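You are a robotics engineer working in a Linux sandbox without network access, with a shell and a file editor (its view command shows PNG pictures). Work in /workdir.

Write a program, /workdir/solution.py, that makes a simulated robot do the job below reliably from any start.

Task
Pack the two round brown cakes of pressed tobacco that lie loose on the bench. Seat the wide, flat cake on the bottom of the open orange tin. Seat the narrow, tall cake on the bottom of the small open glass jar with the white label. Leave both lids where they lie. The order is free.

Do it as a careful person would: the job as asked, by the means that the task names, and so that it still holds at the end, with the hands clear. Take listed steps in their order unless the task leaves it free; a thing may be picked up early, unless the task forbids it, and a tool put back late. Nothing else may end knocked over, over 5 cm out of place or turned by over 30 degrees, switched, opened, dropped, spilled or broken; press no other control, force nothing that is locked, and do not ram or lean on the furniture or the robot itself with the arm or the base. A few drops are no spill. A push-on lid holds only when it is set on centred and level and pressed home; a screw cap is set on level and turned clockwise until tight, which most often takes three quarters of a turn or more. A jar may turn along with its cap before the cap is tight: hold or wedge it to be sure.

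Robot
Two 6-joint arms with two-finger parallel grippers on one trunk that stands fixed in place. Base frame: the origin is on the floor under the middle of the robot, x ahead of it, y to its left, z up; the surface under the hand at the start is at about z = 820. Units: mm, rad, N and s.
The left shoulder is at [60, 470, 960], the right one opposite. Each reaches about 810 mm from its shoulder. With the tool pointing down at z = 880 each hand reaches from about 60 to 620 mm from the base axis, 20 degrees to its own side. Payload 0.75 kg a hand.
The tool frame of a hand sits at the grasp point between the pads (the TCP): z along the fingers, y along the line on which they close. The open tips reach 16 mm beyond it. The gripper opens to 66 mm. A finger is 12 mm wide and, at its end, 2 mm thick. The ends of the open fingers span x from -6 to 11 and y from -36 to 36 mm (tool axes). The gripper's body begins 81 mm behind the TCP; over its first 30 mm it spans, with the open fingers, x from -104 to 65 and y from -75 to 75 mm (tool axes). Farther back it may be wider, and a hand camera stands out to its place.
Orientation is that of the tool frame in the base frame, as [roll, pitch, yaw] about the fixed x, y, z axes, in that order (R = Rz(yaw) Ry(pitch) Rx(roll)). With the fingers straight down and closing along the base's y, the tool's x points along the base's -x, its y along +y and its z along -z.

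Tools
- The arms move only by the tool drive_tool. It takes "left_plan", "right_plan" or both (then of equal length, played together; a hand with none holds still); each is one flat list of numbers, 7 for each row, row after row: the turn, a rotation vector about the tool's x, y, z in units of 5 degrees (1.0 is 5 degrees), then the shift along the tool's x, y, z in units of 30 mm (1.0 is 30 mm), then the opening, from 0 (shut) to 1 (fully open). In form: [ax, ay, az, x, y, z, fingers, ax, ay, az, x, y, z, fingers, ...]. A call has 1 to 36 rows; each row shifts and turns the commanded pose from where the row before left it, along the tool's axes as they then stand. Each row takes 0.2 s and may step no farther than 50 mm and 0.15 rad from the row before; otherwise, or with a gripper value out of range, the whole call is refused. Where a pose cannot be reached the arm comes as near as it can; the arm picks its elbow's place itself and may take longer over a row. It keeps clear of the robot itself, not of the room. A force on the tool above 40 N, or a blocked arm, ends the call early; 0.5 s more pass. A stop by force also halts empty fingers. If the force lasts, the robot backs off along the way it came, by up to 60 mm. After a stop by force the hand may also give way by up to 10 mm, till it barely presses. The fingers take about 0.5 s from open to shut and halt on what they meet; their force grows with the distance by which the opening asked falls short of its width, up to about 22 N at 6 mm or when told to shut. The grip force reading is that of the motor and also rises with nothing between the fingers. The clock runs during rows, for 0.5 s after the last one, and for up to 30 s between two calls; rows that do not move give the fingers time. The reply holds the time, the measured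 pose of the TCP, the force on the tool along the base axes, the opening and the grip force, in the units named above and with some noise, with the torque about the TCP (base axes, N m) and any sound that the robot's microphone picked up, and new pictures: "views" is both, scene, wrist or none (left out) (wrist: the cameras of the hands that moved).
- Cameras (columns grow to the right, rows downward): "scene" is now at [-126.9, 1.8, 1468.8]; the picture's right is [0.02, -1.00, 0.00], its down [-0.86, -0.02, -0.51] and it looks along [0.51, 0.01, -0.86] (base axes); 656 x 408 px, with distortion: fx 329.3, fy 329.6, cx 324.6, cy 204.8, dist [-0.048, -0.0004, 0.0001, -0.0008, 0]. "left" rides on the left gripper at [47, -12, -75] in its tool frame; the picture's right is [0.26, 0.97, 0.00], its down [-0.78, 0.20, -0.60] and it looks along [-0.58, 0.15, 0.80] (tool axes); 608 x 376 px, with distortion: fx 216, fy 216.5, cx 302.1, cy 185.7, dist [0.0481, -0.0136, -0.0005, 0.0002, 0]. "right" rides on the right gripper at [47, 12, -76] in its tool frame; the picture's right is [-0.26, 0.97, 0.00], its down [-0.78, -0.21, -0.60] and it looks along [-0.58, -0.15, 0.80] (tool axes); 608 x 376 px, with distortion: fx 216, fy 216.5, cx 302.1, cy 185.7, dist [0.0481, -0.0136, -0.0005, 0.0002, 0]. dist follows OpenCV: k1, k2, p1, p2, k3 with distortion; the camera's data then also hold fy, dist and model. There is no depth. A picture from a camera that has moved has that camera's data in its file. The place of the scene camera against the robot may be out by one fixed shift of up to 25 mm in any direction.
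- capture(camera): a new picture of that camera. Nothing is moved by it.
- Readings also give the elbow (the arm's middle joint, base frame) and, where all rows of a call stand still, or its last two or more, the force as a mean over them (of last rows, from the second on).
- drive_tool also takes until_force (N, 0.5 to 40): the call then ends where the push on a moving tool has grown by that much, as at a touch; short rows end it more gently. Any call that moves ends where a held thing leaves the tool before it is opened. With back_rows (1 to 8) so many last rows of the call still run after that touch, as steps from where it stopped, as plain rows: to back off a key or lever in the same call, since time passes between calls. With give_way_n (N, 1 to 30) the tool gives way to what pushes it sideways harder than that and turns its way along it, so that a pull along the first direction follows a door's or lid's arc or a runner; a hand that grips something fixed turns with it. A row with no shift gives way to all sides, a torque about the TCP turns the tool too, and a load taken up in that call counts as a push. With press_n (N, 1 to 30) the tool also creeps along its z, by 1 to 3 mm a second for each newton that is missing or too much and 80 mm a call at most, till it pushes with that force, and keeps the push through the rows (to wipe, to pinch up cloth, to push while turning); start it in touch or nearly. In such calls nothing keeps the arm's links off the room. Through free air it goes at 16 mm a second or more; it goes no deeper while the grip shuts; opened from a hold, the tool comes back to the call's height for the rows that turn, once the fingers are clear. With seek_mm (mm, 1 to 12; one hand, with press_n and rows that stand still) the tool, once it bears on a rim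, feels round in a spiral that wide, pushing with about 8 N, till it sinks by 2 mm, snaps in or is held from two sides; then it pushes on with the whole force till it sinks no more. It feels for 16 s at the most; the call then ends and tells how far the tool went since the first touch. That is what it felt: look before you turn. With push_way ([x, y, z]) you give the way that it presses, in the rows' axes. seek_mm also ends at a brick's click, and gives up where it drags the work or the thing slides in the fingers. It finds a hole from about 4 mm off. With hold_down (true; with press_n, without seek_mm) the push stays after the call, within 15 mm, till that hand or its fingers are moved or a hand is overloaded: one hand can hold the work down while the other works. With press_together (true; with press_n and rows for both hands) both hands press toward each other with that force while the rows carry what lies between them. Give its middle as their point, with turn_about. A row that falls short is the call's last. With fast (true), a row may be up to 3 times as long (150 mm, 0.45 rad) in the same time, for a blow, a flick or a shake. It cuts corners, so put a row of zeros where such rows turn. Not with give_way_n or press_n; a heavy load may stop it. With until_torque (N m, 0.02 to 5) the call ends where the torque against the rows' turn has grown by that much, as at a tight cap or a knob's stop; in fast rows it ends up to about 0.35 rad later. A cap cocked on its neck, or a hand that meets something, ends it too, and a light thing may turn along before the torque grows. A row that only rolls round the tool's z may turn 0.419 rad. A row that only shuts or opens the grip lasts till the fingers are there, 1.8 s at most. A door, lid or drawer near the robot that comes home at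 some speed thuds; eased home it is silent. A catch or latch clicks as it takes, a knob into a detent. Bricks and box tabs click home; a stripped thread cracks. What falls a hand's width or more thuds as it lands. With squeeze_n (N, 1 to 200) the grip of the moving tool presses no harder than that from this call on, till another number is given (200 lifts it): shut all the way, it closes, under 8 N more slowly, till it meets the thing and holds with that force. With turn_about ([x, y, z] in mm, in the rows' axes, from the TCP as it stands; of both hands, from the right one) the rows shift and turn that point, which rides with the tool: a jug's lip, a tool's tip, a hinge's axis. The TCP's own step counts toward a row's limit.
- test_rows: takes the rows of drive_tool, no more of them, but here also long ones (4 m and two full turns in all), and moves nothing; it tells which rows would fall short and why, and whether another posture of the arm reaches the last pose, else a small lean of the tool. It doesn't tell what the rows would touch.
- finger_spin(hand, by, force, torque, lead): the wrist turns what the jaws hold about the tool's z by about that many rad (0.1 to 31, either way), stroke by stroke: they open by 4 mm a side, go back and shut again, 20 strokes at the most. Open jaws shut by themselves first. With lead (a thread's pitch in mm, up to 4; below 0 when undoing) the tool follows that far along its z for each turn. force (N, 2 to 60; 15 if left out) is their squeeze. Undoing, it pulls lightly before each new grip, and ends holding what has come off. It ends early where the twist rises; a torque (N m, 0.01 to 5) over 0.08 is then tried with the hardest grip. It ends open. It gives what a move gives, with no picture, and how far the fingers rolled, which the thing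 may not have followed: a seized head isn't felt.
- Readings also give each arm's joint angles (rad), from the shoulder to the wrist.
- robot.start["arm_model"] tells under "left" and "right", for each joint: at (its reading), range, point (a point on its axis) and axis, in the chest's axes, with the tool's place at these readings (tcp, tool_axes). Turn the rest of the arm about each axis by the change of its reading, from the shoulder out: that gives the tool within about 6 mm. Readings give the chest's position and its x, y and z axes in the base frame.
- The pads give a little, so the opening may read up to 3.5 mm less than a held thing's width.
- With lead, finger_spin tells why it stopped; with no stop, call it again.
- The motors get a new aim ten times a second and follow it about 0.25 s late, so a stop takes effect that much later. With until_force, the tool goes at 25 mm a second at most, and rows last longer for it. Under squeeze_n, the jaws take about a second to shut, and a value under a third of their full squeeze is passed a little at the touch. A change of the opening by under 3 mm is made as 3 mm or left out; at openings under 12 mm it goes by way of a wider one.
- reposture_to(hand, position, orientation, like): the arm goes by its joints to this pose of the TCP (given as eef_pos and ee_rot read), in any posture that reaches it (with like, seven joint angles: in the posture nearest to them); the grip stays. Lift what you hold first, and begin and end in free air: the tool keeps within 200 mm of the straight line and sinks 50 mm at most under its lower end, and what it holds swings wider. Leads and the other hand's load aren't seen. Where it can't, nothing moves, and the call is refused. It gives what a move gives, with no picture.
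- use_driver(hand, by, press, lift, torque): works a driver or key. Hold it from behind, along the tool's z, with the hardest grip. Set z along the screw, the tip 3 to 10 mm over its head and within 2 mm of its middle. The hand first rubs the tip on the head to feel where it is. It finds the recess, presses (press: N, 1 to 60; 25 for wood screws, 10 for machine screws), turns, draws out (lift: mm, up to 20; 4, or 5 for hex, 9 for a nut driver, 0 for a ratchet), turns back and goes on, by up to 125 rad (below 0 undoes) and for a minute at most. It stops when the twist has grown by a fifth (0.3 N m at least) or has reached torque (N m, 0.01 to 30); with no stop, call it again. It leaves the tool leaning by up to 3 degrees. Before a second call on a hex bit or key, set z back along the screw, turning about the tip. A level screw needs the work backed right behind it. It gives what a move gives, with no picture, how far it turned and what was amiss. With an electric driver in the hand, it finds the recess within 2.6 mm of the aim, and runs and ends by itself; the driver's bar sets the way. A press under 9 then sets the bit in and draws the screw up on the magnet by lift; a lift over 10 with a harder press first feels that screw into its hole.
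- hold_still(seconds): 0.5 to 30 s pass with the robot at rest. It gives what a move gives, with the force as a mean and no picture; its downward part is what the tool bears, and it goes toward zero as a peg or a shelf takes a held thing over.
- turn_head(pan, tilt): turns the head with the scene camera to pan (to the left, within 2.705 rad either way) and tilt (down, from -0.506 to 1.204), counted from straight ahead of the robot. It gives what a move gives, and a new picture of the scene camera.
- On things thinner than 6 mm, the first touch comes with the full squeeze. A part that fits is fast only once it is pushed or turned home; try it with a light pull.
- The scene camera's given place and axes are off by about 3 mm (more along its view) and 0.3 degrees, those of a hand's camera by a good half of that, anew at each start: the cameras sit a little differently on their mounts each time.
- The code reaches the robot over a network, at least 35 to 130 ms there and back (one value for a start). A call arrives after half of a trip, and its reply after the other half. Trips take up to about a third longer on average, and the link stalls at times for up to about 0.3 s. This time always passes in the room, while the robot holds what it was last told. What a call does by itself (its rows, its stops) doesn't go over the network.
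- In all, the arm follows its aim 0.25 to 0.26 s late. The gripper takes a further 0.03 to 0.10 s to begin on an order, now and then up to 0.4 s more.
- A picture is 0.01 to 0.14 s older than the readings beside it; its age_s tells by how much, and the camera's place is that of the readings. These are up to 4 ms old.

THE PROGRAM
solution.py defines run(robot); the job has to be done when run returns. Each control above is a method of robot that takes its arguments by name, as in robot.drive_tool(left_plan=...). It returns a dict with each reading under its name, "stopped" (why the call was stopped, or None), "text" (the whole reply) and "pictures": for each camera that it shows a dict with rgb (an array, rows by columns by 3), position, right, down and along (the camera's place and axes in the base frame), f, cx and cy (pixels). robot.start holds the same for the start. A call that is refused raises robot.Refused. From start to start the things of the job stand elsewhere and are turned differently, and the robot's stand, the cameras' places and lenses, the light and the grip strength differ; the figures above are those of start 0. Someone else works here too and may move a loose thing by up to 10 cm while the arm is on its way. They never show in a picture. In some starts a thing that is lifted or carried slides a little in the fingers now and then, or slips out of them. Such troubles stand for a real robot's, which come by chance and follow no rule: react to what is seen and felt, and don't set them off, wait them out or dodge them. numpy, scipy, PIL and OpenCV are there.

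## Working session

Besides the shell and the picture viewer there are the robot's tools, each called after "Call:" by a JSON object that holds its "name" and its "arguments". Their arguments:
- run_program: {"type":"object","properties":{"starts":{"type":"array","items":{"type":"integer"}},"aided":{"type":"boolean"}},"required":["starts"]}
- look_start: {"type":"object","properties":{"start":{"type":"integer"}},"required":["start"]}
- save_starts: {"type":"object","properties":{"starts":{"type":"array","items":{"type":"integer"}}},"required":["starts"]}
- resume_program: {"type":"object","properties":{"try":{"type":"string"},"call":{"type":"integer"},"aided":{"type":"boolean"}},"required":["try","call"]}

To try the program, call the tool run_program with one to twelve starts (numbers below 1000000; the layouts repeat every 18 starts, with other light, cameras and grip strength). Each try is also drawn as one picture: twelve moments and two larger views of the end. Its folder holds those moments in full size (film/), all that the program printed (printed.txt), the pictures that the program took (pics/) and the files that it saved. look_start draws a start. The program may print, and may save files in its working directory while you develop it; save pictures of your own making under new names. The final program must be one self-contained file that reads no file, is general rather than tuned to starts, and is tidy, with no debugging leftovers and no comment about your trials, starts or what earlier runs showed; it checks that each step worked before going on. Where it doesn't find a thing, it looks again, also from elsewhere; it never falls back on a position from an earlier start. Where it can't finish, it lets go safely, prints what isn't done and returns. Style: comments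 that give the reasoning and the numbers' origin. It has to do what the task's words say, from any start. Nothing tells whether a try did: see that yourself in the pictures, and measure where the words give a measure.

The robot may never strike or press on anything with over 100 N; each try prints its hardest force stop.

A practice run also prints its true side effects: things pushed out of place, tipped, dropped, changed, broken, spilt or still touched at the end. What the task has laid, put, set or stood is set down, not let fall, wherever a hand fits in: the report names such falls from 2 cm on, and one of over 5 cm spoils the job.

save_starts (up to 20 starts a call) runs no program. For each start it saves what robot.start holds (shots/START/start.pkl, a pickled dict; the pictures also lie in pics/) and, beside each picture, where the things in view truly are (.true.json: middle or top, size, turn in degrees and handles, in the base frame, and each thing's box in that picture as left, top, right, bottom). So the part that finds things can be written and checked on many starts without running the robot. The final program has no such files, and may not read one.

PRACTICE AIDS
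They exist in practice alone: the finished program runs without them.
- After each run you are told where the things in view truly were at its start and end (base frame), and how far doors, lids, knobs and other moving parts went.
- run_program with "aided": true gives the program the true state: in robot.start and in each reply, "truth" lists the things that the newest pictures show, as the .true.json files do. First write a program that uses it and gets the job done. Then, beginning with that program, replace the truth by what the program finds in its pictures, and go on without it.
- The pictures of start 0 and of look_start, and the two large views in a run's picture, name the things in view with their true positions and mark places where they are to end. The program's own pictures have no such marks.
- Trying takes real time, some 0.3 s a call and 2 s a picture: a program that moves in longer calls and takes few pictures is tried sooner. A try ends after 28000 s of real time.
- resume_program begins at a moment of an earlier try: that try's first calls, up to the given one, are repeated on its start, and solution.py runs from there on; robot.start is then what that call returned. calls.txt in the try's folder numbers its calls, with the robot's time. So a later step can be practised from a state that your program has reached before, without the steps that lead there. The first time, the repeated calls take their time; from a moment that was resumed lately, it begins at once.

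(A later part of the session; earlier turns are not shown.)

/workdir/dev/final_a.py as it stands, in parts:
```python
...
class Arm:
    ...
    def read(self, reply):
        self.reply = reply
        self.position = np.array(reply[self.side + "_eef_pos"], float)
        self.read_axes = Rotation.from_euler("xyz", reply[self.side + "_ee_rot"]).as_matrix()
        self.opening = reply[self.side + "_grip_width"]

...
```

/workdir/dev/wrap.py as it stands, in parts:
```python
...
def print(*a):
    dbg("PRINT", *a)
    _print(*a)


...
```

View /workdir/runs/022_start230/film.png

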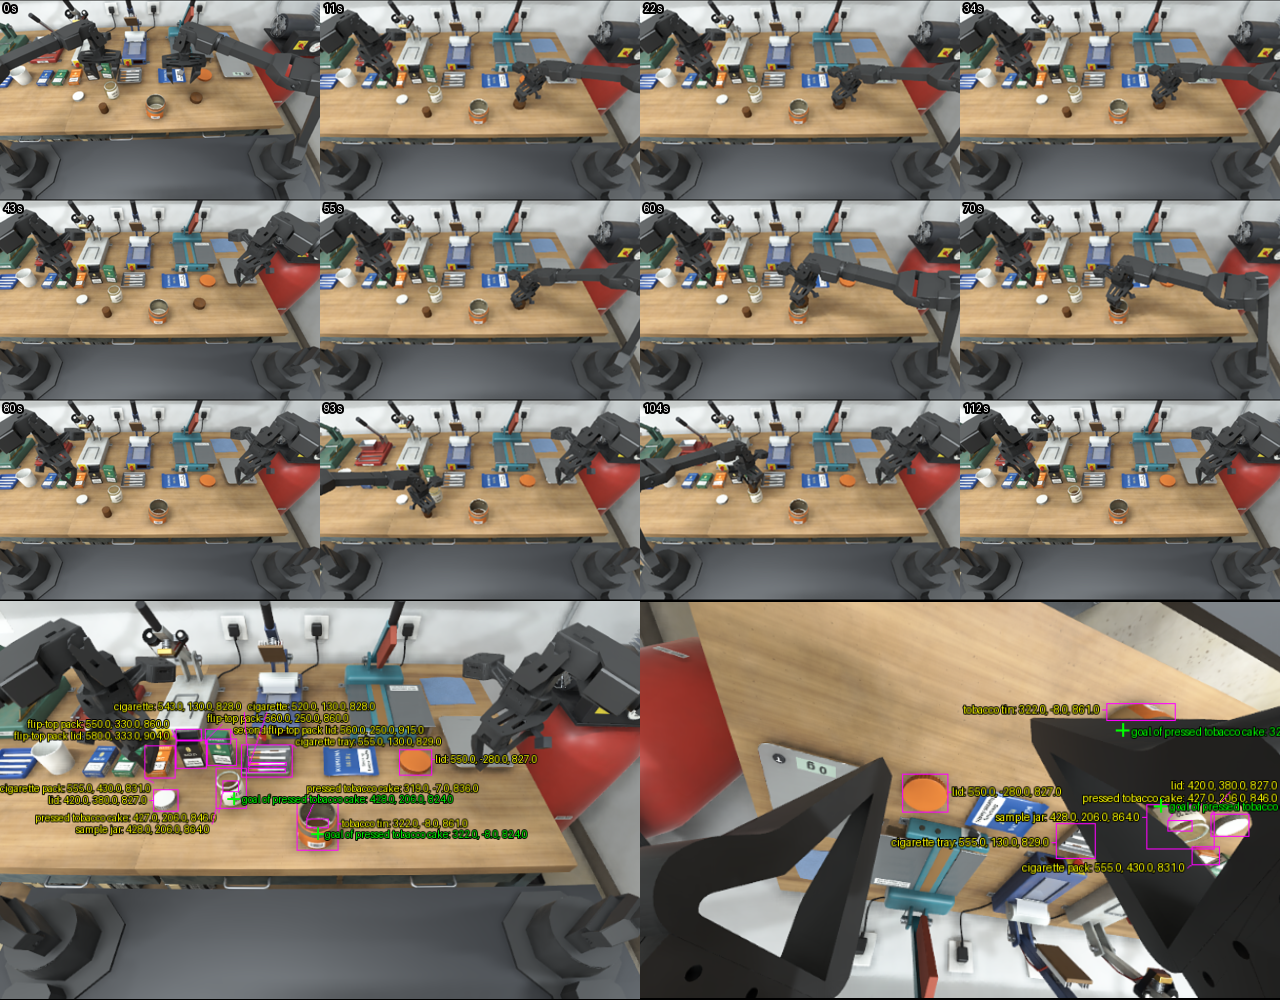

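Call:
{"name": "run_program", "arguments": {"starts": [5001,5002,5003,5004,5005,5006,5007,5008,5009,5010,5011,5012]}}

```text
start 5001: the program ran to its end; ended at 89 s after 52 calls; force stops 0; side effects: none; picture: runs/023_start5001/film.png
truly, at the start (base frame, mm): pressed tobacco cake middle [392.0, -216.0, 832.0], turned 84.0 degrees; tin open top [441.0, -100.0, 824.0], turned -156.0 degrees; pressed tobacco cake middle [457.0, 195.0, 842.0], turned 67.0 degrees; jar top [404.0, 37.0, 824.0], turned -55.0 degrees; sample jar middle [404.0, 37.0, 864.0], turned -55.0 degrees; second flip-top pack lid middle [527.0, 200.0, 915.0], turned to -0.0 degrees (shut 0.0, open 130.0); tobacco tin middle [441.0, -100.0, 861.0], turned -156.0 degrees; flip-top pack middle [527.0, 200.0, 860.0], turned -98.0 degrees; cigarette middle [487.0, 80.0, 828.0], turned -89.0 degrees; lid middle [387.0, 330.0, 827.0], turned -90.0 degrees; flip-top pack lid middle [547.0, 283.0, 904.0], turned to 115.0 degrees (shut 0.0, open 130.0); cigarette middle [510.0, 80.0, 828.0], turned -88.0 degrees; flip-top pack middle [517.0, 280.0, 860.0], turned -85.0 degrees; cigarette tray middle [522.0, 80.0, 829.0], turned -90.0 degrees; cigarette middle [533.0, 80.0, 828.0], turned -91.0 degrees; torn cigarette middle [556.0, 80.0, 828.0], turned -87.0 degrees
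truly, at the end (base frame, mm): pressed tobacco cake middle [442.0, -103.0, 836.0], turned 91.0 degrees; pressed tobacco cake middle [402.0, 38.0, 846.0], turned 36.0 degrees; jar top [404.0, 37.0, 824.0], turned -55.0 degrees; lid middle [387.0, 330.0, 827.0], turned -90.0 degrees; second flip-top pack lid middle [527.0, 200.0, 915.0], turned to -0.0 degrees (shut 0.0, open 130.0); flip-top pack lid middle [547.0, 283.0, 904.0], turned to 115.0 degrees (shut 0.0, open 130.0); flip-top pack middle [517.0, 280.0, 860.0], turned -85.0 degrees; flip-top pack middle [527.0, 200.0, 860.0], turned -98.0 degrees; tobacco tin middle [441.0, -100.0, 861.0], turned -156.0 degrees; cigarette pack middle [522.0, 380.0, 831.0], turned -87.0 degrees; sample jar middle [404.0, 37.0, 864.0], turned -55.0 degrees; cigarette pack middle [522.0, 465.0, 831.0], turned -94.0 degrees; cigarette middle [487.0, 80.0, 828.0], turned -89.0 degrees; lid middle [600.0, -280.0, 827.0], turned -90.0 degrees; cigarette middle [510.0, 80.0, 828.0], turned -88.0 degrees; cigarette tray middle [522.0, 80.0, 829.0], turned -90.0 degrees
truly, parts that move: second flip-top pack lid turns from 0 (shut) to 130 (open) degrees: -0 at the start, -0 to -0 on the way, -0 at the end; flip-top pack lid turns from 0 (shut) to 130 (open) degrees: 115 at the start, 115 to 115 on the way, 115 at the end; stationery drawer slides from 0 (shut) to 348 (open) mm: 0 at the start, 0 to 0 on the way, 0 at the end; pouch sealer timer dial turns from 0 (shut) to 120 (open) degrees: 0 at the start, 0 to 0 on the way, 0 at the end; pouch drawer slides from 0 (shut) to 348 (open) mm: 0 at the start, 0 to 0 on the way, 0 at the end
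Both cakes are seated.

start 5002: the program ran to its end; ended at 114 s after 68 calls; force stops 0; side effects: none; picture: runs/023_start5002/film.png
truly, at the start (base frame, mm): pressed tobacco cake middle [441.0, -145.0, 832.0], turned 149.0 degrees; tin open top [405.0, 31.0, 824.0], turned -100.0 degrees; pressed tobacco cake middle [288.0, 401.0, 842.0], turned -65.0 degrees; jar top [305.0, 238.0, 824.0], turned 141.0 degrees; tobacco tin middle [405.0, 31.0, 861.0], turned -100.0 degrees; lid middle [420.0, 414.0, 827.0], turned -90.0 degrees; flip-top pack lid middle [580.0, 367.0, 904.0], turned to 115.0 degrees (shut 0.0, open 130.0); second flip-top pack lid middle [560.0, 284.0, 915.0], turned to -0.0 degrees (shut 0.0, open 130.0); flip-top pack middle [550.0, 364.0, 860.0], turned -85.0 degrees; tobacco pouch middle [554.0, -50.0, 826.0]; cigarette pack middle [555.0, 464.0, 831.0], turned -87.0 degrees; flip-top pack middle [560.0, 284.0, 860.0], turned -98.0 degrees; sample jar middle [305.0, 238.0, 864.0], turned 141.0 degrees; cigarette pack middle [555.0, 549.0, 831.0], turned -94.0 degrees; cigarette middle [520.0, 164.0, 828.0], turned -89.0 degrees; pouch sealer timer dial middle [618.0, -100.0, 845.0], turned to 0.0 degrees (shut 0.0, open 120.0)
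truly, at the end (base frame, mm): pressed tobacco cake middle [405.0, 31.0, 836.0], turned 172.0 degrees; pressed tobacco cake middle [305.0, 238.0, 846.0], turned -90.0 degrees; jar top [305.0, 238.0, 824.0], turned 141.0 degrees; sample jar middle [305.0, 238.0, 864.0], turned 141.0 degrees; lid middle [420.0, 414.0, 827.0], turned -90.0 degrees; second flip-top pack lid middle [560.0, 284.0, 915.0], turned to -0.0 degrees (shut 0.0, open 130.0); flip-top pack lid middle [580.0, 367.0, 904.0], turned to 115.0 degrees (shut 0.0, open 130.0); flip-top pack middle [550.0, 364.0, 860.0], turned -85.0 degrees; flip-top pack middle [560.0, 284.0, 860.0], turned -98.0 degrees; cigarette middle [520.0, 164.0, 828.0], turned -89.0 degrees; tobacco tin middle [405.0, 31.0, 861.0], turned -100.0 degrees; lid middle [550.0, -230.0, 827.0], turned -90.0 degrees; cigarette middle [543.0, 164.0, 828.0], turned -88.0 degrees; cigarette tray middle [555.0, 164.0, 829.0], turned -90.0 degrees; cigarette middle [566.0, 164.0, 828.0], turned -91.0 degrees; cigarette pack middle [555.0, 464.0, 831.0], turned -87.0 degrees
truly, parts that move: flip-top pack lid turns from 0 (shut) to 130 (open) degrees: 115 at the start, 115 to 115 on the way, 115 at the end; second flip-top pack lid turns from 0 (shut) to 130 (open) degrees: -0 at the start, -0 to -0 on the way, -0 at the end; pouch sealer timer dial turns from 0 (shut) to 120 (open) degrees: 0 at the start, 0 to 0 on the way, 0 at the end; stationery drawer slides from 0 (shut) to 348 (open) mm: 0 at the start, 0 to 0 on the way, 0 at the end; bench scale tare button slides from 0 (shut) to 2 (open) mm: -0 at the start, -0 to -0 on the way, -0 at the end; film wrapper power switch turns from 0 (shut) to 90 (open) degrees: 0 at the start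, 0 to 0 on the way, 0 at the end; pouch drawer slides from 0 (shut) to 348 (open) mm: 0 at the start, 0 to 0 on the way, 0 at the end; date coder power switch turns from 0 (shut) to 90 (open) degrees: 0 at the start, 0 to 0 on the way, 0 at the end
the flat cake is no longer where it was
the right arm was stopped: stopped in row 8 (right hand): the held thing left the tool; the commanded pose is now the measured one
Both cakes are seated.

start 5003: the program ran to its end; ended at 111 s after 66 calls; force stops 0; side effects: none; picture: runs/023_start5003/film.png
truly, at the start (base frame, mm): pressed tobacco cake middle [274.0, -166.0, 832.0], turned -56.0 degrees; tin open top [374.0, -44.0, 824.0], turned 138.0 degrees; pressed tobacco cake middle [292.0, 162.0, 842.0], turned 14.0 degrees; jar top [338.0, 265.0, 824.0], turned 81.0 degrees; tobacco tin middle [374.0, -44.0, 861.0], turned 138.0 degrees; sample jar middle [338.0, 265.0, 864.0], turned 81.0 degrees; tobacco pouch middle [554.0, -100.0, 826.0]; second flip-top pack lid middle [560.0, 241.0, 915.0], turned to -0.0 degrees (shut 0.0, open 130.0); pouch sealer timer dial middle [618.0, -150.0, 845.0], turned to 0.0 degrees (shut 0.0, open 120.0); lid middle [550.0, -280.0, 827.0], turned -90.0 degrees; cigarette middle [520.0, 121.0, 828.0], turned -89.0 degrees; lid middle [420.0, 371.0, 827.0], turned -90.0 degrees; cigarette middle [543.0, 121.0, 828.0], turned -88.0 degrees; flip-top pack middle [560.0, 241.0, 860.0], turned -98.0 degrees; flip-top pack lid middle [580.0, 324.0, 904.0], turned to 115.0 degrees (shut 0.0, open 130.0); cigarette tray middle [555.0, 121.0, 829.0], turned -90.0 degrees
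truly, at the end (base frame, mm): pressed tobacco cake middle [379.0, -40.0, 836.0], turned -51.0 degrees; tin open top [375.0, -44.0, 824.0], turned 138.0 degrees; pressed tobacco cake middle [346.0, 269.0, 846.0], turned 49.0 degrees; jar top [343.0, 265.0, 824.0], turned 81.0 degrees; sample jar middle [343.0, 265.0, 864.0], turned 81.0 degrees; lid middle [420.0, 371.0, 827.0], turned -90.0 degrees; second flip-top pack lid middle [560.0, 241.0, 915.0], turned to -0.0 degrees (shut 0.0, open 130.0); flip-top pack lid middle [580.0, 324.0, 904.0], turned to 115.0 degrees (shut 0.0, open 130.0); flip-top pack middle [550.0, 321.0, 860.0], turned -85.0 degrees; flip-top pack middle [560.0, 241.0, 860.0], turned -98.0 degrees; tobacco tin middle [375.0, -44.0, 861.0], turned 138.0 degrees; lid middle [550.0, -280.0, 827.0], turned -90.0 degrees; cigarette pack middle [555.0, 421.0, 831.0], turned -87.0 degrees; cigarette middle [520.0, 121.0, 828.0], turned -89.0 degrees; cigarette middle [543.0, 121.0, 828.0], turned -88.0 degrees; cigarette tray middle [555.0, 121.0, 829.0], turned -90.0 degrees
truly, parts that move: second flip-top pack lid turns from 0 (shut) to 130 (open) degrees: -0 at the start, -0 to -0 on the way, -0 at the end; pouch sealer timer dial turns from 0 (shut) to 120 (open) degrees: 0 at the start, 0 to 0 on the way, 0 at the end; flip-top pack lid turns from 0 (shut) to 130 (open) degrees: 115 at the start, 115 to 115 on the way, 115 at the end; stationery drawer slides from 0 (shut) to 348 (open) mm: 0 at the start, 0 to 0 on the way, 0 at the end; pouch drawer slides from 0 (shut) to 348 (open) mm: 0 at the start, 0 to 0 on the way, 0 at the end
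the flat cake is no longer where it was
the left arm was stopped: stopped in row 8 (left hand): the held thing left the tool; the commanded pose is now the measured one
Both cakes are seated.

start 5004: the program ran to its end; ended at 91 s after 59 calls; force stops 0; side effects: none; picture: runs/023_start5004/film.png
truly, at the start (base frame, mm): pressed tobacco cake middle [345.0, -285.0, 832.0], turned 77.0 degrees; tin open top [386.0, -156.0, 824.0], turned 45.0 degrees; pressed tobacco cake middle [249.0, 201.0, 842.0], turned -89.0 degrees; jar top [366.0, 165.0, 824.0], turned 41.0 degrees; tobacco tin middle [386.0, -156.0, 861.0], turned 45.0 degrees; sample jar middle [366.0, 165.0, 864.0], turned 41.0 degrees; second flip-top pack lid middle [490.0, 200.0, 915.0], turned to -0.0 degrees (shut 0.0, open 130.0); cigarette middle [450.0, 80.0, 828.0], turned -89.0 degrees; flip-top pack middle [490.0, 200.0, 860.0], turned -98.0 degrees; lid middle [550.0, -280.0, 827.0], turned -90.0 degrees; cigarette middle [473.0, 80.0, 828.0], turned -88.0 degrees; flip-top pack lid middle [510.0, 283.0, 904.0], turned to 115.0 degrees (shut 0.0, open 130.0); tobacco pouch middle [554.0, -100.0, 826.0]; cigarette tray middle [485.0, 80.0, 829.0], turned -90.0 degrees; cigarette middle [496.0, 80.0, 828.0], turned -91.0 degrees; flip-top pack middle [480.0, 280.0, 860.0], turned -85.0 degrees
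truly, at the end (base frame, mm): pressed tobacco cake middle [384.0, -157.0, 836.0], turned 151.0 degrees; pressed tobacco cake middle [365.0, 165.0, 846.0], turned -93.0 degrees; jar top [366.0, 165.0, 824.0], turned 41.0 degrees; lid middle [350.0, 330.0, 827.0], turned -90.0 degrees; second flip-top pack lid middle [490.0, 200.0, 915.0], turned to -0.0 degrees (shut 0.0, open 130.0); flip-top pack lid middle [510.0, 283.0, 904.0], turned to 115.0 degrees (shut 0.0, open 130.0); sample jar middle [366.0, 165.0, 864.0], turned 41.0 degrees; flip-top pack middle [480.0, 280.0, 860.0], turned -85.0 degrees; tobacco tin middle [385.0, -156.0, 861.0], turned 45.0 degrees; flip-top pack middle [490.0, 200.0, 860.0], turned -98.0 degrees; cigarette pack middle [485.0, 380.0, 831.0], turned -87.0 degrees; cigarette pack middle [485.0, 465.0, 831.0], turned -94.0 degrees; lid middle [550.0, -280.0, 827.0], turned -90.0 degrees; cigarette middle [450.0, 80.0, 828.0], turned -89.0 degrees; cigarette middle [473.0, 80.0, 828.0], turned -88.0 degrees; cigarette tray middle [485.0, 80.0, 829.0], turned -90.0 degrees
truly, parts that move: second flip-top pack lid turns from 0 (shut) to 130 (open) degrees: -0 at the start, -0 to -0 on the way, -0 at the end; flip-top pack lid turns from 0 (shut) to 130 (open) degrees: 115 at the start, 115 to 115 on the way, 115 at the end; pouch sealer timer dial turns from 0 (shut) to 120 (open) degrees: 0 at the start, 0 to 0 on the way, 0 at the end; stationery drawer slides from 0 (shut) to 348 (open) mm: 0 at the start, 0 to 0 on the way, 0 at the end; bench scale tare button slides from 0 (shut) to 2 (open) mm: -0 at the start, -0 to -0 on the way, -0 at the end; pouch drawer slides from 0 (shut) to 348 (open) mm: 0 at the start, 0 to 0 on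 the way, 0 at the end; film wrapper power switch turns from 0 (shut) to 90 (open) degrees: 0 at the start, 0 to 0 on the way, 0 at the end
the flat cake is no longer where it was
Both cakes are seated.

start 5005: the program ran to its end; ended at 97 s after 57 calls; force stops 0; side effects: none; picture: runs/023_start5005/film.png
truly, at the start (base frame, mm): pressed tobacco cake middle [363.0, -272.0, 832.0], turned -113.0 degrees; pressed tobacco cake middle [405.0, 218.0, 842.0], turned -116.0 degrees; jar top [299.0, 172.0, 824.0], turned 71.0 degrees; second flip-top pack lid middle [485.0, 200.0, 915.0], turned to -0.0 degrees (shut 0.0, open 130.0); sample jar middle [299.0, 172.0, 864.0], turned 71.0 degrees; flip-top pack lid middle [505.0, 283.0, 904.0], turned to 115.0 degrees (shut 0.0, open 130.0); flip-top pack middle [485.0, 200.0, 860.0], turned -98.0 degrees; flip-top pack middle [475.0, 280.0, 860.0], turned -85.0 degrees; lid middle [345.0, 330.0, 827.0], turned -90.0 degrees; cigarette middle [445.0, 80.0, 828.0], turned -89.0 degrees; cigarette middle [468.0, 80.0, 828.0], turned -88.0 degrees; cigarette tray middle [480.0, 80.0, 829.0], turned -90.0 degrees; cigarette middle [491.0, 80.0, 828.0], turned -91.0 degrees; torn cigarette middle [514.0, 80.0, 828.0], turned -87.0 degrees; tobacco tin middle [439.0, -150.0, 861.0], turned 13.0 degrees; cigarette pack middle [480.0, 380.0, 831.0], turned -87.0 degrees
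truly, at the end (base frame, mm): pressed tobacco cake middle [439.0, -151.0, 836.0], turned -112.0 degrees; tin open top [439.0, -150.0, 824.0], turned 13.0 degrees; pressed tobacco cake middle [299.0, 176.0, 846.0], turned 175.0 degrees; jar top [299.0, 172.0, 824.0], turned 71.0 degrees; lid middle [345.0, 330.0, 827.0], turned -90.0 degrees; sample jar middle [299.0, 172.0, 864.0], turned 71.0 degrees; second flip-top pack lid middle [485.0, 200.0, 915.0], turned to -0.0 degrees (shut 0.0, open 130.0); flip-top pack lid middle [505.0, 283.0, 904.0], turned to 115.0 degrees (shut 0.0, open 130.0); flip-top pack middle [475.0, 280.0, 860.0], turned -85.0 degrees; tobacco tin middle [439.0, -150.0, 861.0], turned 13.0 degrees; flip-top pack middle [485.0, 200.0, 860.0], turned -98.0 degrees; cigarette pack middle [480.0, 380.0, 831.0], turned -87.0 degrees; lid middle [550.0, -280.0, 827.0], turned -90.0 degrees; cigarette pack middle [480.0, 465.0, 831.0], turned -94.0 degrees; cigarette middle [445.0, 80.0, 828.0], turned -89.0 degrees; cigarette middle [468.0, 80.0, 828.0], turned -88.0 degrees
truly, parts that move: second flip-top pack lid turns from 0 (shut) to 130 (open) degrees: -0 at the start, -0 to -0 on the way, -0 at the end; flip-top pack lid turns from 0 (shut) to 130 (open) degrees: 115 at the start, 115 to 115 on the way, 115 at the end; stationery drawer slides from 0 (shut) to 348 (open) mm: 0 at the start, 0 to 0 on the way, 0 at the end; pouch sealer timer dial turns from 0 (shut) to 120 (open) degrees: 0 at the start, 0 to 0 on the way, 0 at the end; bench scale tare button slides from 0 (shut) to 2 (open) mm: -0 at the start, -0 to -0 on the way, -0 at the end; pouch drawer slides from 0 (shut) to 348 (open) mm: 0 at the start, 0 to 0 on the way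, 0 at the end
the left arm was stopped: stopped in row 7 (left hand): the held thing left the tool; the commanded pose is now the measured one
Both cakes are seated.

start 5006: the program ran to its end; ended at 80 s after 49 calls; force stops 0; side effects: none; picture: runs/023_start5006/film.png
truly, at the start (base frame, mm): pressed tobacco cake middle [351.0, -346.0, 832.0], turned -55.0 degrees; pressed tobacco cake middle [258.0, 170.0, 842.0], turned 14.0 degrees; jar top [358.0, 20.0, 824.0], turned -156.0 degrees; sample jar middle [358.0, 20.0, 864.0], turned -156.0 degrees; second flip-top pack lid middle [512.0, 150.0, 915.0], turned to -0.0 degrees (shut 0.0, open 130.0); cigarette middle [472.0, 30.0, 828.0], turned -89.0 degrees; lid middle [550.0, -330.0, 827.0], turned -90.0 degrees; flip-top pack middle [512.0, 150.0, 860.0], turned -98.0 degrees; cigarette middle [495.0, 30.0, 828.0], turned -88.0 degrees; tobacco tin middle [290.0, -110.0, 861.0], turned 57.0 degrees; cigarette tray middle [507.0, 30.0, 829.0], turned -90.0 degrees; flip-top pack lid middle [532.0, 233.0, 904.0], turned to 115.0 degrees (shut 0.0, open 130.0); cigarette middle [518.0, 30.0, 828.0], turned -91.0 degrees; flip-top pack middle [502.0, 230.0, 860.0], turned -85.0 degrees; torn cigarette middle [541.0, 30.0, 828.0], turned -87.0 degrees; lid middle [372.0, 280.0, 827.0], turned -90.0 degrees
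truly, at the end (base frame, mm): pressed tobacco cake middle [290.0, -110.0, 836.0], turned -21.0 degrees; pressed tobacco cake middle [354.0, 14.0, 846.0], turned 15.0 degrees; jar top [358.0, 20.0, 824.0], turned -156.0 degrees; lid middle [372.0, 280.0, 827.0], turned -90.0 degrees; flip-top pack lid middle [532.0, 233.0, 904.0], turned to 115.0 degrees (shut 0.0, open 130.0); tobacco tin middle [290.0, -110.0, 861.0], turned 57.0 degrees; second flip-top pack lid middle [512.0, 150.0, 915.0], turned to -0.0 degrees (shut 0.0, open 130.0); flip-top pack middle [502.0, 230.0, 860.0], turned -85.0 degrees; cigarette pack middle [507.0, 330.0, 831.0], turned -87.0 degrees; cigarette pack middle [507.0, 415.0, 831.0], turned -94.0 degrees; flip-top pack middle [512.0, 150.0, 860.0], turned -98.0 degrees; lid middle [550.0, -330.0, 827.0], turned -90.0 degrees; sample jar middle [358.0, 20.0, 864.0], turned -156.0 degrees; cigarette pack middle [507.0, 500.0, 831.0], turned -93.0 degrees; tobacco pouch middle [554.0, -150.0, 826.0]; stationery drawer middle [417.0, -348.0, 702.0], slid to 0.0 (shut 0.0, open 348.0)
truly, parts that move: second flip-top pack lid turns from 0 (shut) to 130 (open) degrees: -0 at the start, -0 to -0 on the way, -0 at the end; flip-top pack lid turns from 0 (shut) to 130 (open) degrees: 115 at the start, 115 to 115 on the way, 115 at the end; pouch sealer timer dial turns from 0 (shut) to 120 (open) degrees: 0 at the start, 0 to 0 on the way, 0 at the end; stationery drawer slides from 0 (shut) to 348 (open) mm: 0 at the start, 0 to 0 on the way, 0 at the end; bench scale tare button slides from 0 (shut) to 2 (open) mm: -0 at the start, -0 to -0 on the way, -0 at the end; pouch drawer slides from 0 (shut) to 348 (open) mm: 0 at the start,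 0 to 0 on the way, 0 at the end
Both cakes are seated.

start 5007: the program ran to its end; ended at 84 s after 49 calls; force stops 0; side effects: none; picture: runs/023_start5007/film.png
truly, at the start (base frame, mm): pressed tobacco cake middle [279.0, -196.0, 832.0], turned 8.0 degrees; tin open top [264.0, -19.0, 824.0], turned -2.0 degrees; pressed tobacco cake middle [273.0, 162.0, 842.0], turned -140.0 degrees; jar top [355.0, 187.0, 824.0], turned 4.0 degrees; sample jar middle [355.0, 187.0, 864.0], turned 4.0 degrees; tobacco tin middle [264.0, -19.0, 861.0], turned -2.0 degrees; second flip-top pack lid middle [472.0, 200.0, 915.0], turned to -0.0 degrees (shut 0.0, open 130.0); flip-top pack lid middle [492.0, 283.0, 904.0], turned to 115.0 degrees (shut 0.0, open 130.0); flip-top pack middle [472.0, 200.0, 860.0], turned -98.0 degrees; lid middle [332.0, 330.0, 827.0], turned -90.0 degrees; flip-top pack middle [462.0, 280.0, 860.0], turned -85.0 degrees; cigarette middle [432.0, 80.0, 828.0], turned -89.0 degrees; cigarette middle [455.0, 80.0, 828.0], turned -88.0 degrees; cigarette tray middle [467.0, 80.0, 829.0], turned -90.0 degrees; cigarette middle [478.0, 80.0, 828.0], turned -91.0 degrees; torn cigarette middle [501.0, 80.0, 828.0], turned -87.0 degrees
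truly, at the end (base frame, mm): pressed tobacco cake middle [262.0, -19.0, 836.0], turned 20.0 degrees; tin open top [264.0, -19.0, 824.0], turned -2.0 degrees; pressed tobacco cake middle [354.0, 187.0, 846.0], turned -174.0 degrees; jar top [355.0, 187.0, 824.0], turned 4.0 degrees; second flip-top pack lid middle [472.0, 200.0, 915.0], turned to -0.0 degrees (shut 0.0, open 130.0); lid middle [332.0, 330.0, 827.0], turned -90.0 degrees; sample jar middle [355.0, 187.0, 864.0], turned 4.0 degrees; flip-top pack lid middle [492.0, 283.0, 904.0], turned to 115.0 degrees (shut 0.0, open 130.0); flip-top pack middle [462.0, 280.0, 860.0], turned -85.0 degrees; flip-top pack middle [472.0, 200.0, 860.0], turned -98.0 degrees; cigarette pack middle [467.0, 380.0, 831.0], turned -87.0 degrees; cigarette pack middle [467.0, 465.0, 831.0], turned -94.0 degrees; lid middle [550.0, -280.0, 827.0], turned -90.0 degrees; cigarette middle [432.0, 80.0, 828.0], turned -89.0 degrees; tobacco tin middle [264.0, -19.0, 861.0], turned -2.0 degrees; cigarette middle [455.0, 80.0, 828.0], turned -88.0 degrees
truly, parts that move: second flip-top pack lid turns from 0 (shut) to 130 (open) degrees: -0 at the start, -0 to -0 on the way, -0 at the end; flip-top pack lid turns from 0 (shut) to 130 (open) degrees: 115 at the start, 115 to 115 on the way, 115 at the end; stationery drawer slides from 0 (shut) to 348 (open) mm: 0 at the start, 0 to 0 on the way, 0 at the end; pouch drawer slides from 0 (shut) to 348 (open) mm: 0 at the start, 0 to 0 on the way, 0 at the end
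the flat cake is not where the head saw it
Both cakes are seated.

start 5008: the program ran to its end; ended at 82 s after 48 calls; force stops 0; side effects: none; picture: runs/023_start5008/film.png
truly, at the start (base frame, mm): pressed tobacco cake middle [420.0, -277.0, 832.0], turned 9.0 degrees; pressed tobacco cake middle [305.0, 120.0, 842.0], turned 143.0 degrees; jar top [397.0, 138.0, 824.0], turned -167.0 degrees; sample jar middle [397.0, 138.0, 864.0], turned -167.0 degrees; tobacco tin middle [406.0, -38.0, 861.0], turned -50.0 degrees; cigarette middle [570.0, 111.0, 828.0], turned -89.0 degrees; second flip-top pack lid middle [610.0, 231.0, 915.0], turned to -0.0 degrees (shut 0.0, open 130.0); cigarette middle [593.0, 111.0, 828.0], turned -88.0 degrees; lid middle [470.0, 361.0, 827.0], turned -90.0 degrees; cigarette tray middle [605.0, 111.0, 829.0], turned -90.0 degrees; flip-top pack middle [610.0, 231.0, 860.0], turned -98.0 degrees; cigarette middle [616.0, 111.0, 828.0], turned -91.0 degrees; pouch drawer middle [467.0, 167.0, 702.0], slid to 0.0 (shut 0.0, open 348.0); torn cigarette middle [639.0, 111.0, 828.0], turned -87.0 degrees; tobacco pouch middle [604.0, -100.0, 826.0]; flip-top pack middle [600.0, 311.0, 860.0], turned -85.0 degrees
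truly, at the end (base frame, mm): pressed tobacco cake middle [398.0, -45.0, 836.0], turned 33.0 degrees; pressed tobacco cake middle [398.0, 139.0, 846.0], turned 125.0 degrees; jar top [397.0, 138.0, 824.0], turned -167.0 degrees; sample jar middle [397.0, 138.0, 864.0], turned -167.0 degrees; lid middle [470.0, 361.0, 827.0], turned -90.0 degrees; second flip-top pack lid middle [610.0, 231.0, 915.0], turned to -0.0 degrees (shut 0.0, open 130.0); tobacco tin middle [406.0, -38.0, 861.0], turned -50.0 degrees; flip-top pack lid middle [630.0, 314.0, 904.0], turned to 115.0 degrees (shut 0.0, open 130.0); flip-top pack middle [600.0, 311.0, 860.0], turned -85.0 degrees; flip-top pack middle [610.0, 231.0, 860.0], turned -98.0 degrees; lid middle [600.0, -280.0, 827.0], turned -90.0 degrees; cigarette pack middle [605.0, 411.0, 831.0], turned -87.0 degrees; cigarette middle [570.0, 111.0, 828.0], turned -89.0 degrees; stationery drawer middle [467.0, -298.0, 702.0], slid to 0.0 (shut 0.0, open 348.0); cigarette middle [593.0, 111.0, 828.0], turned -88.0 degrees; cigarette pack middle [605.0, 496.0, 831.0], turned -94.0 degrees
truly, parts that move: second flip-top pack lid turns from 0 (shut) to 130 (open) degrees: -0 at the start, -0 to -0 on the way, -0 at the end; pouch drawer slides from 0 (shut) to 348 (open) mm: 0 at the start, 0 to 0 on the way, 0 at the end; flip-top pack lid turns from 0 (shut) to 130 (open) degrees: 115 at the start, 115 to 115 on the way, 115 at the end; pouch sealer timer dial turns from 0 (shut) to 120 (open) degrees: 0 at the start, 0 to 0 on the way, 0 at the end; stationery drawer slides from 0 (shut) to 348 (open) mm: 0 at the start, 0 to 0 on the way, 0 at the end; bench scale tare button slides from 0 (shut) to 2 (open) mm: -0 at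 the start, -0 to -0 on the way, -0 at the end
Both cakes are seated.

start 5009: the program ran to its end; ended at 100 s after 66 calls; force stops 0; side effects: none; picture: runs/023_start5009/film.png
truly, at the start (base frame, mm): pressed tobacco cake middle [373.0, -298.0, 832.0], turned 67.0 degrees; tin open top [381.0, -122.0, 824.0], turned -127.0 degrees; pressed tobacco cake middle [257.0, 140.0, 842.0], turned -5.0 degrees; jar top [359.0, 226.0, 824.0], turned 164.0 degrees; tobacco tin middle [381.0, -122.0, 861.0], turned -127.0 degrees; lid middle [550.0, -280.0, 827.0], turned -90.0 degrees; sample jar middle [359.0, 226.0, 864.0], turned 164.0 degrees; tobacco pouch middle [554.0, -100.0, 826.0]; pouch sealer timer dial middle [618.0, -150.0, 845.0], turned to 0.0 degrees (shut 0.0, open 120.0); second flip-top pack lid middle [521.0, 200.0, 915.0], turned to -0.0 degrees (shut 0.0, open 130.0); stationery drawer middle [417.0, -298.0, 702.0], slid to 0.0 (shut 0.0, open 348.0); cigarette middle [481.0, 80.0, 828.0], turned -89.0 degrees; lid middle [381.0, 330.0, 827.0], turned -90.0 degrees; cigarette middle [504.0, 80.0, 828.0], turned -88.0 degrees; cigarette tray middle [516.0, 80.0, 829.0], turned -90.0 degrees; flip-top pack middle [521.0, 200.0, 860.0], turned -98.0 degrees
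truly, at the end (base frame, mm): pressed tobacco cake middle [383.0, -122.0, 836.0], turned 89.0 degrees; tin open top [381.0, -122.0, 824.0], turned -127.0 degrees; pressed tobacco cake middle [359.0, 225.0, 846.0], turned 36.0 degrees; jar top [359.0, 226.0, 824.0], turned 164.0 degrees; sample jar middle [359.0, 226.0, 864.0], turned 164.0 degrees; lid middle [381.0, 330.0, 827.0], turned -90.0 degrees; second flip-top pack lid middle [521.0, 200.0, 915.0], turned to -0.0 degrees (shut 0.0, open 130.0); flip-top pack lid middle [541.0, 283.0, 904.0], turned to 115.0 degrees (shut 0.0, open 130.0); tobacco tin middle [381.0, -122.0, 861.0], turned -127.0 degrees; flip-top pack middle [511.0, 280.0, 860.0], turned -85.0 degrees; flip-top pack middle [521.0, 200.0, 860.0], turned -98.0 degrees; cigarette pack middle [516.0, 380.0, 831.0], turned -87.0 degrees; lid middle [550.0, -280.0, 827.0], turned -90.0 degrees; cigarette pack middle [516.0, 465.0, 831.0], turned -94.0 degrees; cigarette middle [481.0, 80.0, 828.0], turned -89.0 degrees; cigarette middle [504.0, 80.0, 828.0], turned -88.0 degrees
truly, parts that move: pouch sealer timer dial turns from 0 (shut) to 120 (open) degrees: 0 at the start, 0 to 0 on the way, 0 at the end; second flip-top pack lid turns from 0 (shut) to 130 (open) degrees: -0 at the start, -0 to -0 on the way, -0 at the end; stationery drawer slides from 0 (shut) to 348 (open) mm: 0 at the start, 0 to 0 on the way, 0 at the end; flip-top pack lid turns from 0 (shut) to 130 (open) degrees: 115 at the start, 115 to 115 on the way, 115 at the end; bench scale tare button slides from 0 (shut) to 2 (open) mm: -0 at the start, -0 to -0 on the way, -0 at the end; pouch drawer slides from 0 (shut) to 348 (open) mm: 0 at the start, 0 to 0 on the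 way, 0 at the end
the left arm was stopped: stopped in row 6 (left hand): the held thing left the tool; the commanded pose is now the measured one
Both cakes are seated.

start 5010: the program ran to its end; ended at 89 s after 51 calls; force stops 0; side effects: none; picture: runs/023_start5010/film.png
truly, at the start (base frame, mm): pressed tobacco cake middle [482.0, -304.0, 832.0], turned 11.0 degrees; pressed tobacco cake middle [299.0, 306.0, 842.0], turned 130.0 degrees; jar top [317.0, 38.0, 824.0], turned 135.0 degrees; sample jar middle [317.0, 38.0, 864.0], turned 135.0 degrees; tobacco tin middle [473.0, -167.0, 861.0], turned -126.0 degrees; second flip-top pack lid middle [610.0, 188.0, 915.0], turned to -0.0 degrees (shut 0.0, open 130.0); cigarette middle [570.0, 68.0, 828.0], turned -89.0 degrees; lid middle [470.0, 318.0, 827.0], turned -90.0 degrees; tobacco pouch middle [604.0, -150.0, 826.0]; cigarette middle [593.0, 68.0, 828.0], turned -88.0 degrees; flip-top pack middle [610.0, 188.0, 860.0], turned -98.0 degrees; lid middle [600.0, -330.0, 827.0], turned -90.0 degrees; cigarette tray middle [605.0, 68.0, 829.0], turned -90.0 degrees; cigarette middle [616.0, 68.0, 828.0], turned -91.0 degrees; pouch drawer middle [467.0, 117.0, 702.0], slid to 0.0 (shut 0.0, open 348.0); flip-top pack middle [600.0, 268.0, 860.0], turned -85.0 degrees
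truly, at the end (base frame, mm): pressed tobacco cake middle [473.0, -167.0, 836.0], turned 22.0 degrees; pressed tobacco cake middle [316.0, 39.0, 846.0], turned 108.0 degrees; jar top [317.0, 38.0, 824.0], turned 135.0 degrees; lid middle [470.0, 318.0, 827.0], turned -90.0 degrees; tobacco tin middle [473.0, -167.0, 861.0], turned -126.0 degrees; sample jar middle [317.0, 38.0, 864.0], turned 135.0 degrees; second flip-top pack lid middle [610.0, 188.0, 915.0], turned to -0.0 degrees (shut 0.0, open 130.0); flip-top pack lid middle [630.0, 271.0, 904.0], turned to 115.0 degrees (shut 0.0, open 130.0); flip-top pack middle [600.0, 268.0, 860.0], turned -85.0 degrees; lid middle [600.0, -330.0, 827.0], turned -90.0 degrees; flip-top pack middle [610.0, 188.0, 860.0], turned -98.0 degrees; cigarette pack middle [605.0, 368.0, 831.0], turned -87.0 degrees; cigarette pack middle [605.0, 453.0, 831.0], turned -94.0 degrees; stationery drawer middle [467.0, -348.0, 702.0], slid to 0.0 (shut 0.0, open 348.0); tobacco pouch middle [604.0, -150.0, 826.0]; cigarette middle [570.0, 68.0, 828.0], turned -89.0 degrees
truly, parts that move: second flip-top pack lid turns from 0 (shut) to 130 (open) degrees: -0 at the start, -0 to -0 on the way, -0 at the end; pouch drawer slides from 0 (shut) to 348 (open) mm: 0 at the start, 0 to 0 on the way, 0 at the end; pouch sealer timer dial turns from 0 (shut) to 120 (open) degrees: 0 at the start, 0 to 0 on the way, 0 at the end; stationery drawer slides from 0 (shut) to 348 (open) mm: 0 at the start, 0 to 0 on the way, 0 at the end; flip-top pack lid turns from 0 (shut) to 130 (open) degrees: 115 at the start, 115 to 115 on the way, 115 at the end; bench scale tare button slides from 0 (shut) to 2 (open) mm: -0 at the start, -0 to -0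 on the way, -0 at the end; pouch sealer arm turns from 0 (shut) to 48 (open) degrees: -0 at the start, -0 to -0 on the way, -0 at the end; film wrapper power switch turns from 0 (shut) to 90 (open) degrees: 0 at the start, 0 to 0 on the way, 0 at the end
the flat cake is no longer where it was
Both cakes are seated.

start 5011: the program ran to its end; ended at 76 s after 46 calls; force stops 0; side effects: none; picture: runs/023_start5011/film.png
truly, at the start (base frame, mm): pressed tobacco cake middle [301.0, -355.0, 832.0], turned 48.0 degrees; pressed tobacco cake middle [346.0, 99.0, 842.0], turned -118.0 degrees; jar top [265.0, -27.0, 824.0], turned 61.0 degrees; sample jar middle [265.0, -27.0, 864.0], turned 61.0 degrees; cigarette middle [442.0, 30.0, 828.0], turned -89.0 degrees; cigarette middle [465.0, 30.0, 828.0], turned -88.0 degrees; second flip-top pack lid middle [482.0, 150.0, 915.0], turned to -0.0 degrees (shut 0.0, open 130.0); cigarette tray middle [477.0, 30.0, 829.0], turned -90.0 degrees; cigarette middle [488.0, 30.0, 828.0], turned -91.0 degrees; tobacco tin middle [440.0, -207.0, 861.0], turned -105.0 degrees; torn cigarette middle [511.0, 30.0, 828.0], turned -87.0 degrees; flip-top pack middle [482.0, 150.0, 860.0], turned -98.0 degrees; lid middle [550.0, -330.0, 827.0], turned -90.0 degrees; flip-top pack middle [472.0, 230.0, 860.0], turned -85.0 degrees; flip-top pack lid middle [502.0, 233.0, 904.0], turned to 115.0 degrees (shut 0.0, open 130.0); lid middle [342.0, 280.0, 827.0], turned -90.0 degrees
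truly, at the end (base frame, mm): pressed tobacco cake middle [438.0, -200.0, 836.0], turned 56.0 degrees; tin open top [440.0, -207.0, 824.0], turned -105.0 degrees; pressed tobacco cake middle [266.0, -31.0, 846.0], turned -134.0 degrees; jar top [265.0, -26.0, 824.0], turned 61.0 degrees; lid middle [342.0, 280.0, 827.0], turned -90.0 degrees; flip-top pack lid middle [502.0, 233.0, 904.0], turned to 115.0 degrees (shut 0.0, open 130.0); second flip-top pack lid middle [482.0, 150.0, 915.0], turned to -0.0 degrees (shut 0.0, open 130.0); tobacco tin middle [440.0, -207.0, 861.0], turned -105.0 degrees; flip-top pack middle [472.0, 230.0, 860.0], turned -85.0 degrees; cigarette pack middle [477.0, 330.0, 831.0], turned -87.0 degrees; flip-top pack middle [482.0, 150.0, 860.0], turned -98.0 degrees; cigarette pack middle [477.0, 415.0, 831.0], turned -94.0 degrees; lid middle [550.0, -330.0, 827.0], turned -90.0 degrees; sample jar middle [265.0, -26.0, 864.0], turned 61.0 degrees; cigarette pack middle [477.0, 500.0, 831.0], turned -93.0 degrees; tobacco pouch middle [554.0, -150.0, 826.0]
truly, parts that move: second flip-top pack lid turns from 0 (shut) to 130 (open) degrees: -0 at the start, -0 to -0 on the way, -0 at the end; flip-top pack lid turns from 0 (shut) to 130 (open) degrees: 115 at the start, 115 to 115 on the way, 115 at the end; stationery drawer slides from 0 (shut) to 348 (open) mm: 0 at the start, 0 to 0 on the way, 0 at the end; pouch sealer timer dial turns from 0 (shut) to 120 (open) degrees: 0 at the start, 0 to 0 on the way, 0 at the end; pouch drawer slides from 0 (shut) to 348 (open) mm: 0 at the start, 0 to 0 on the way, 0 at the end
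Both cakes are seated.

start 5012: the program ran to its end; ended at 77 s after 44 calls; force stops 0; side effects: none; picture: runs/023_start5012/film.png
truly, at the start (base frame, mm): pressed tobacco cake middle [276.0, -274.0, 832.0], turned -166.0 degrees; pressed tobacco cake middle [269.0, 64.0, 842.0], turned -41.0 degrees; jar top [383.0, 129.0, 824.0], turned 72.0 degrees; sample jar middle [383.0, 129.0, 864.0], turned 72.0 degrees; second flip-top pack lid middle [510.0, 150.0, 915.0], turned to -0.0 degrees (shut 0.0, open 130.0); tobacco tin middle [373.0, -32.0, 861.0], turned -54.0 degrees; lid middle [370.0, 280.0, 827.0], turned -90.0 degrees; flip-top pack middle [510.0, 150.0, 860.0], turned -98.0 degrees; flip-top pack lid middle [530.0, 233.0, 904.0], turned to 115.0 degrees (shut 0.0, open 130.0); flip-top pack middle [500.0, 230.0, 860.0], turned -85.0 degrees; cigarette middle [470.0, 30.0, 828.0], turned -89.0 degrees; cigarette middle [493.0, 30.0, 828.0], turned -88.0 degrees; cigarette tray middle [505.0, 30.0, 829.0], turned -90.0 degrees; cigarette middle [516.0, 30.0, 828.0], turned -91.0 degrees; torn cigarette middle [539.0, 30.0, 828.0], turned -87.0 degrees; cigarette pack middle [505.0, 330.0, 831.0], turned -87.0 degrees
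truly, at the end (base frame, mm): pressed tobacco cake middle [374.0, -34.0, 836.0], turned -154.0 degrees; pressed tobacco cake middle [383.0, 128.0, 846.0], turned -24.0 degrees; jar top [383.0, 129.0, 824.0], turned 72.0 degrees; lid middle [370.0, 280.0, 827.0], turned -90.0 degrees; flip-top pack lid middle [530.0, 233.0, 904.0], turned to 115.0 degrees (shut 0.0, open 130.0); sample jar middle [383.0, 129.0, 864.0], turned 72.0 degrees; second flip-top pack lid middle [510.0, 150.0, 915.0], turned to -0.0 degrees (shut 0.0, open 130.0); flip-top pack middle [500.0, 230.0, 860.0], turned -85.0 degrees; cigarette pack middle [505.0, 330.0, 831.0], turned -87.0 degrees; cigarette pack middle [505.0, 415.0, 831.0], turned -94.0 degrees; flip-top pack middle [510.0, 150.0, 860.0], turned -98.0 degrees; lid middle [550.0, -330.0, 827.0], turned -90.0 degrees; tobacco tin middle [373.0, -32.0, 861.0], turned -54.0 degrees; cigarette pack middle [505.0, 500.0, 831.0], turned -93.0 degrees; tobacco pouch middle [554.0, -150.0, 826.0]; stationery drawer middle [417.0, -348.0, 702.0], slid to 0.0 (shut 0.0, open 348.0)
truly, parts that move: second flip-top pack lid turns from 0 (shut) to 130 (open) degrees: -0 at the start, -0 to -0 on the way, -0 at the end; flip-top pack lid turns from 0 (shut) to 130 (open) degrees: 115 at the start, 115 to 115 on the way, 115 at the end; pouch sealer timer dial turns from 0 (shut) to 120 (open) degrees: 0 at the start, 0 to 0 on the way, 0 at the end; stationery drawer slides from 0 (shut) to 348 (open) mm: 0 at the start, 0 to 0 on the way, 0 at the end; pouch drawer slides from 0 (shut) to 348 (open) mm: 0 at the start, 0 to 0 on the way, 0 at the end
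Both cakes are seated.
```

```bash
cd /workdir && md5sum solution.py dev/final_a.py && wc -l solution.py && python3 -c "import ast;ast.parse(open('solution.py').read());print('ok')" && grep -n -i -E "open\(|pickle|truth|imwrite|\.save\(" solution.py | head
```

```text
5c9cf224eb57be016bb8d51accd7ea14  solution.py
5c9cf224eb57be016bb8d51accd7ea14  dev/final_a.py
1124 solution.py
ok
```

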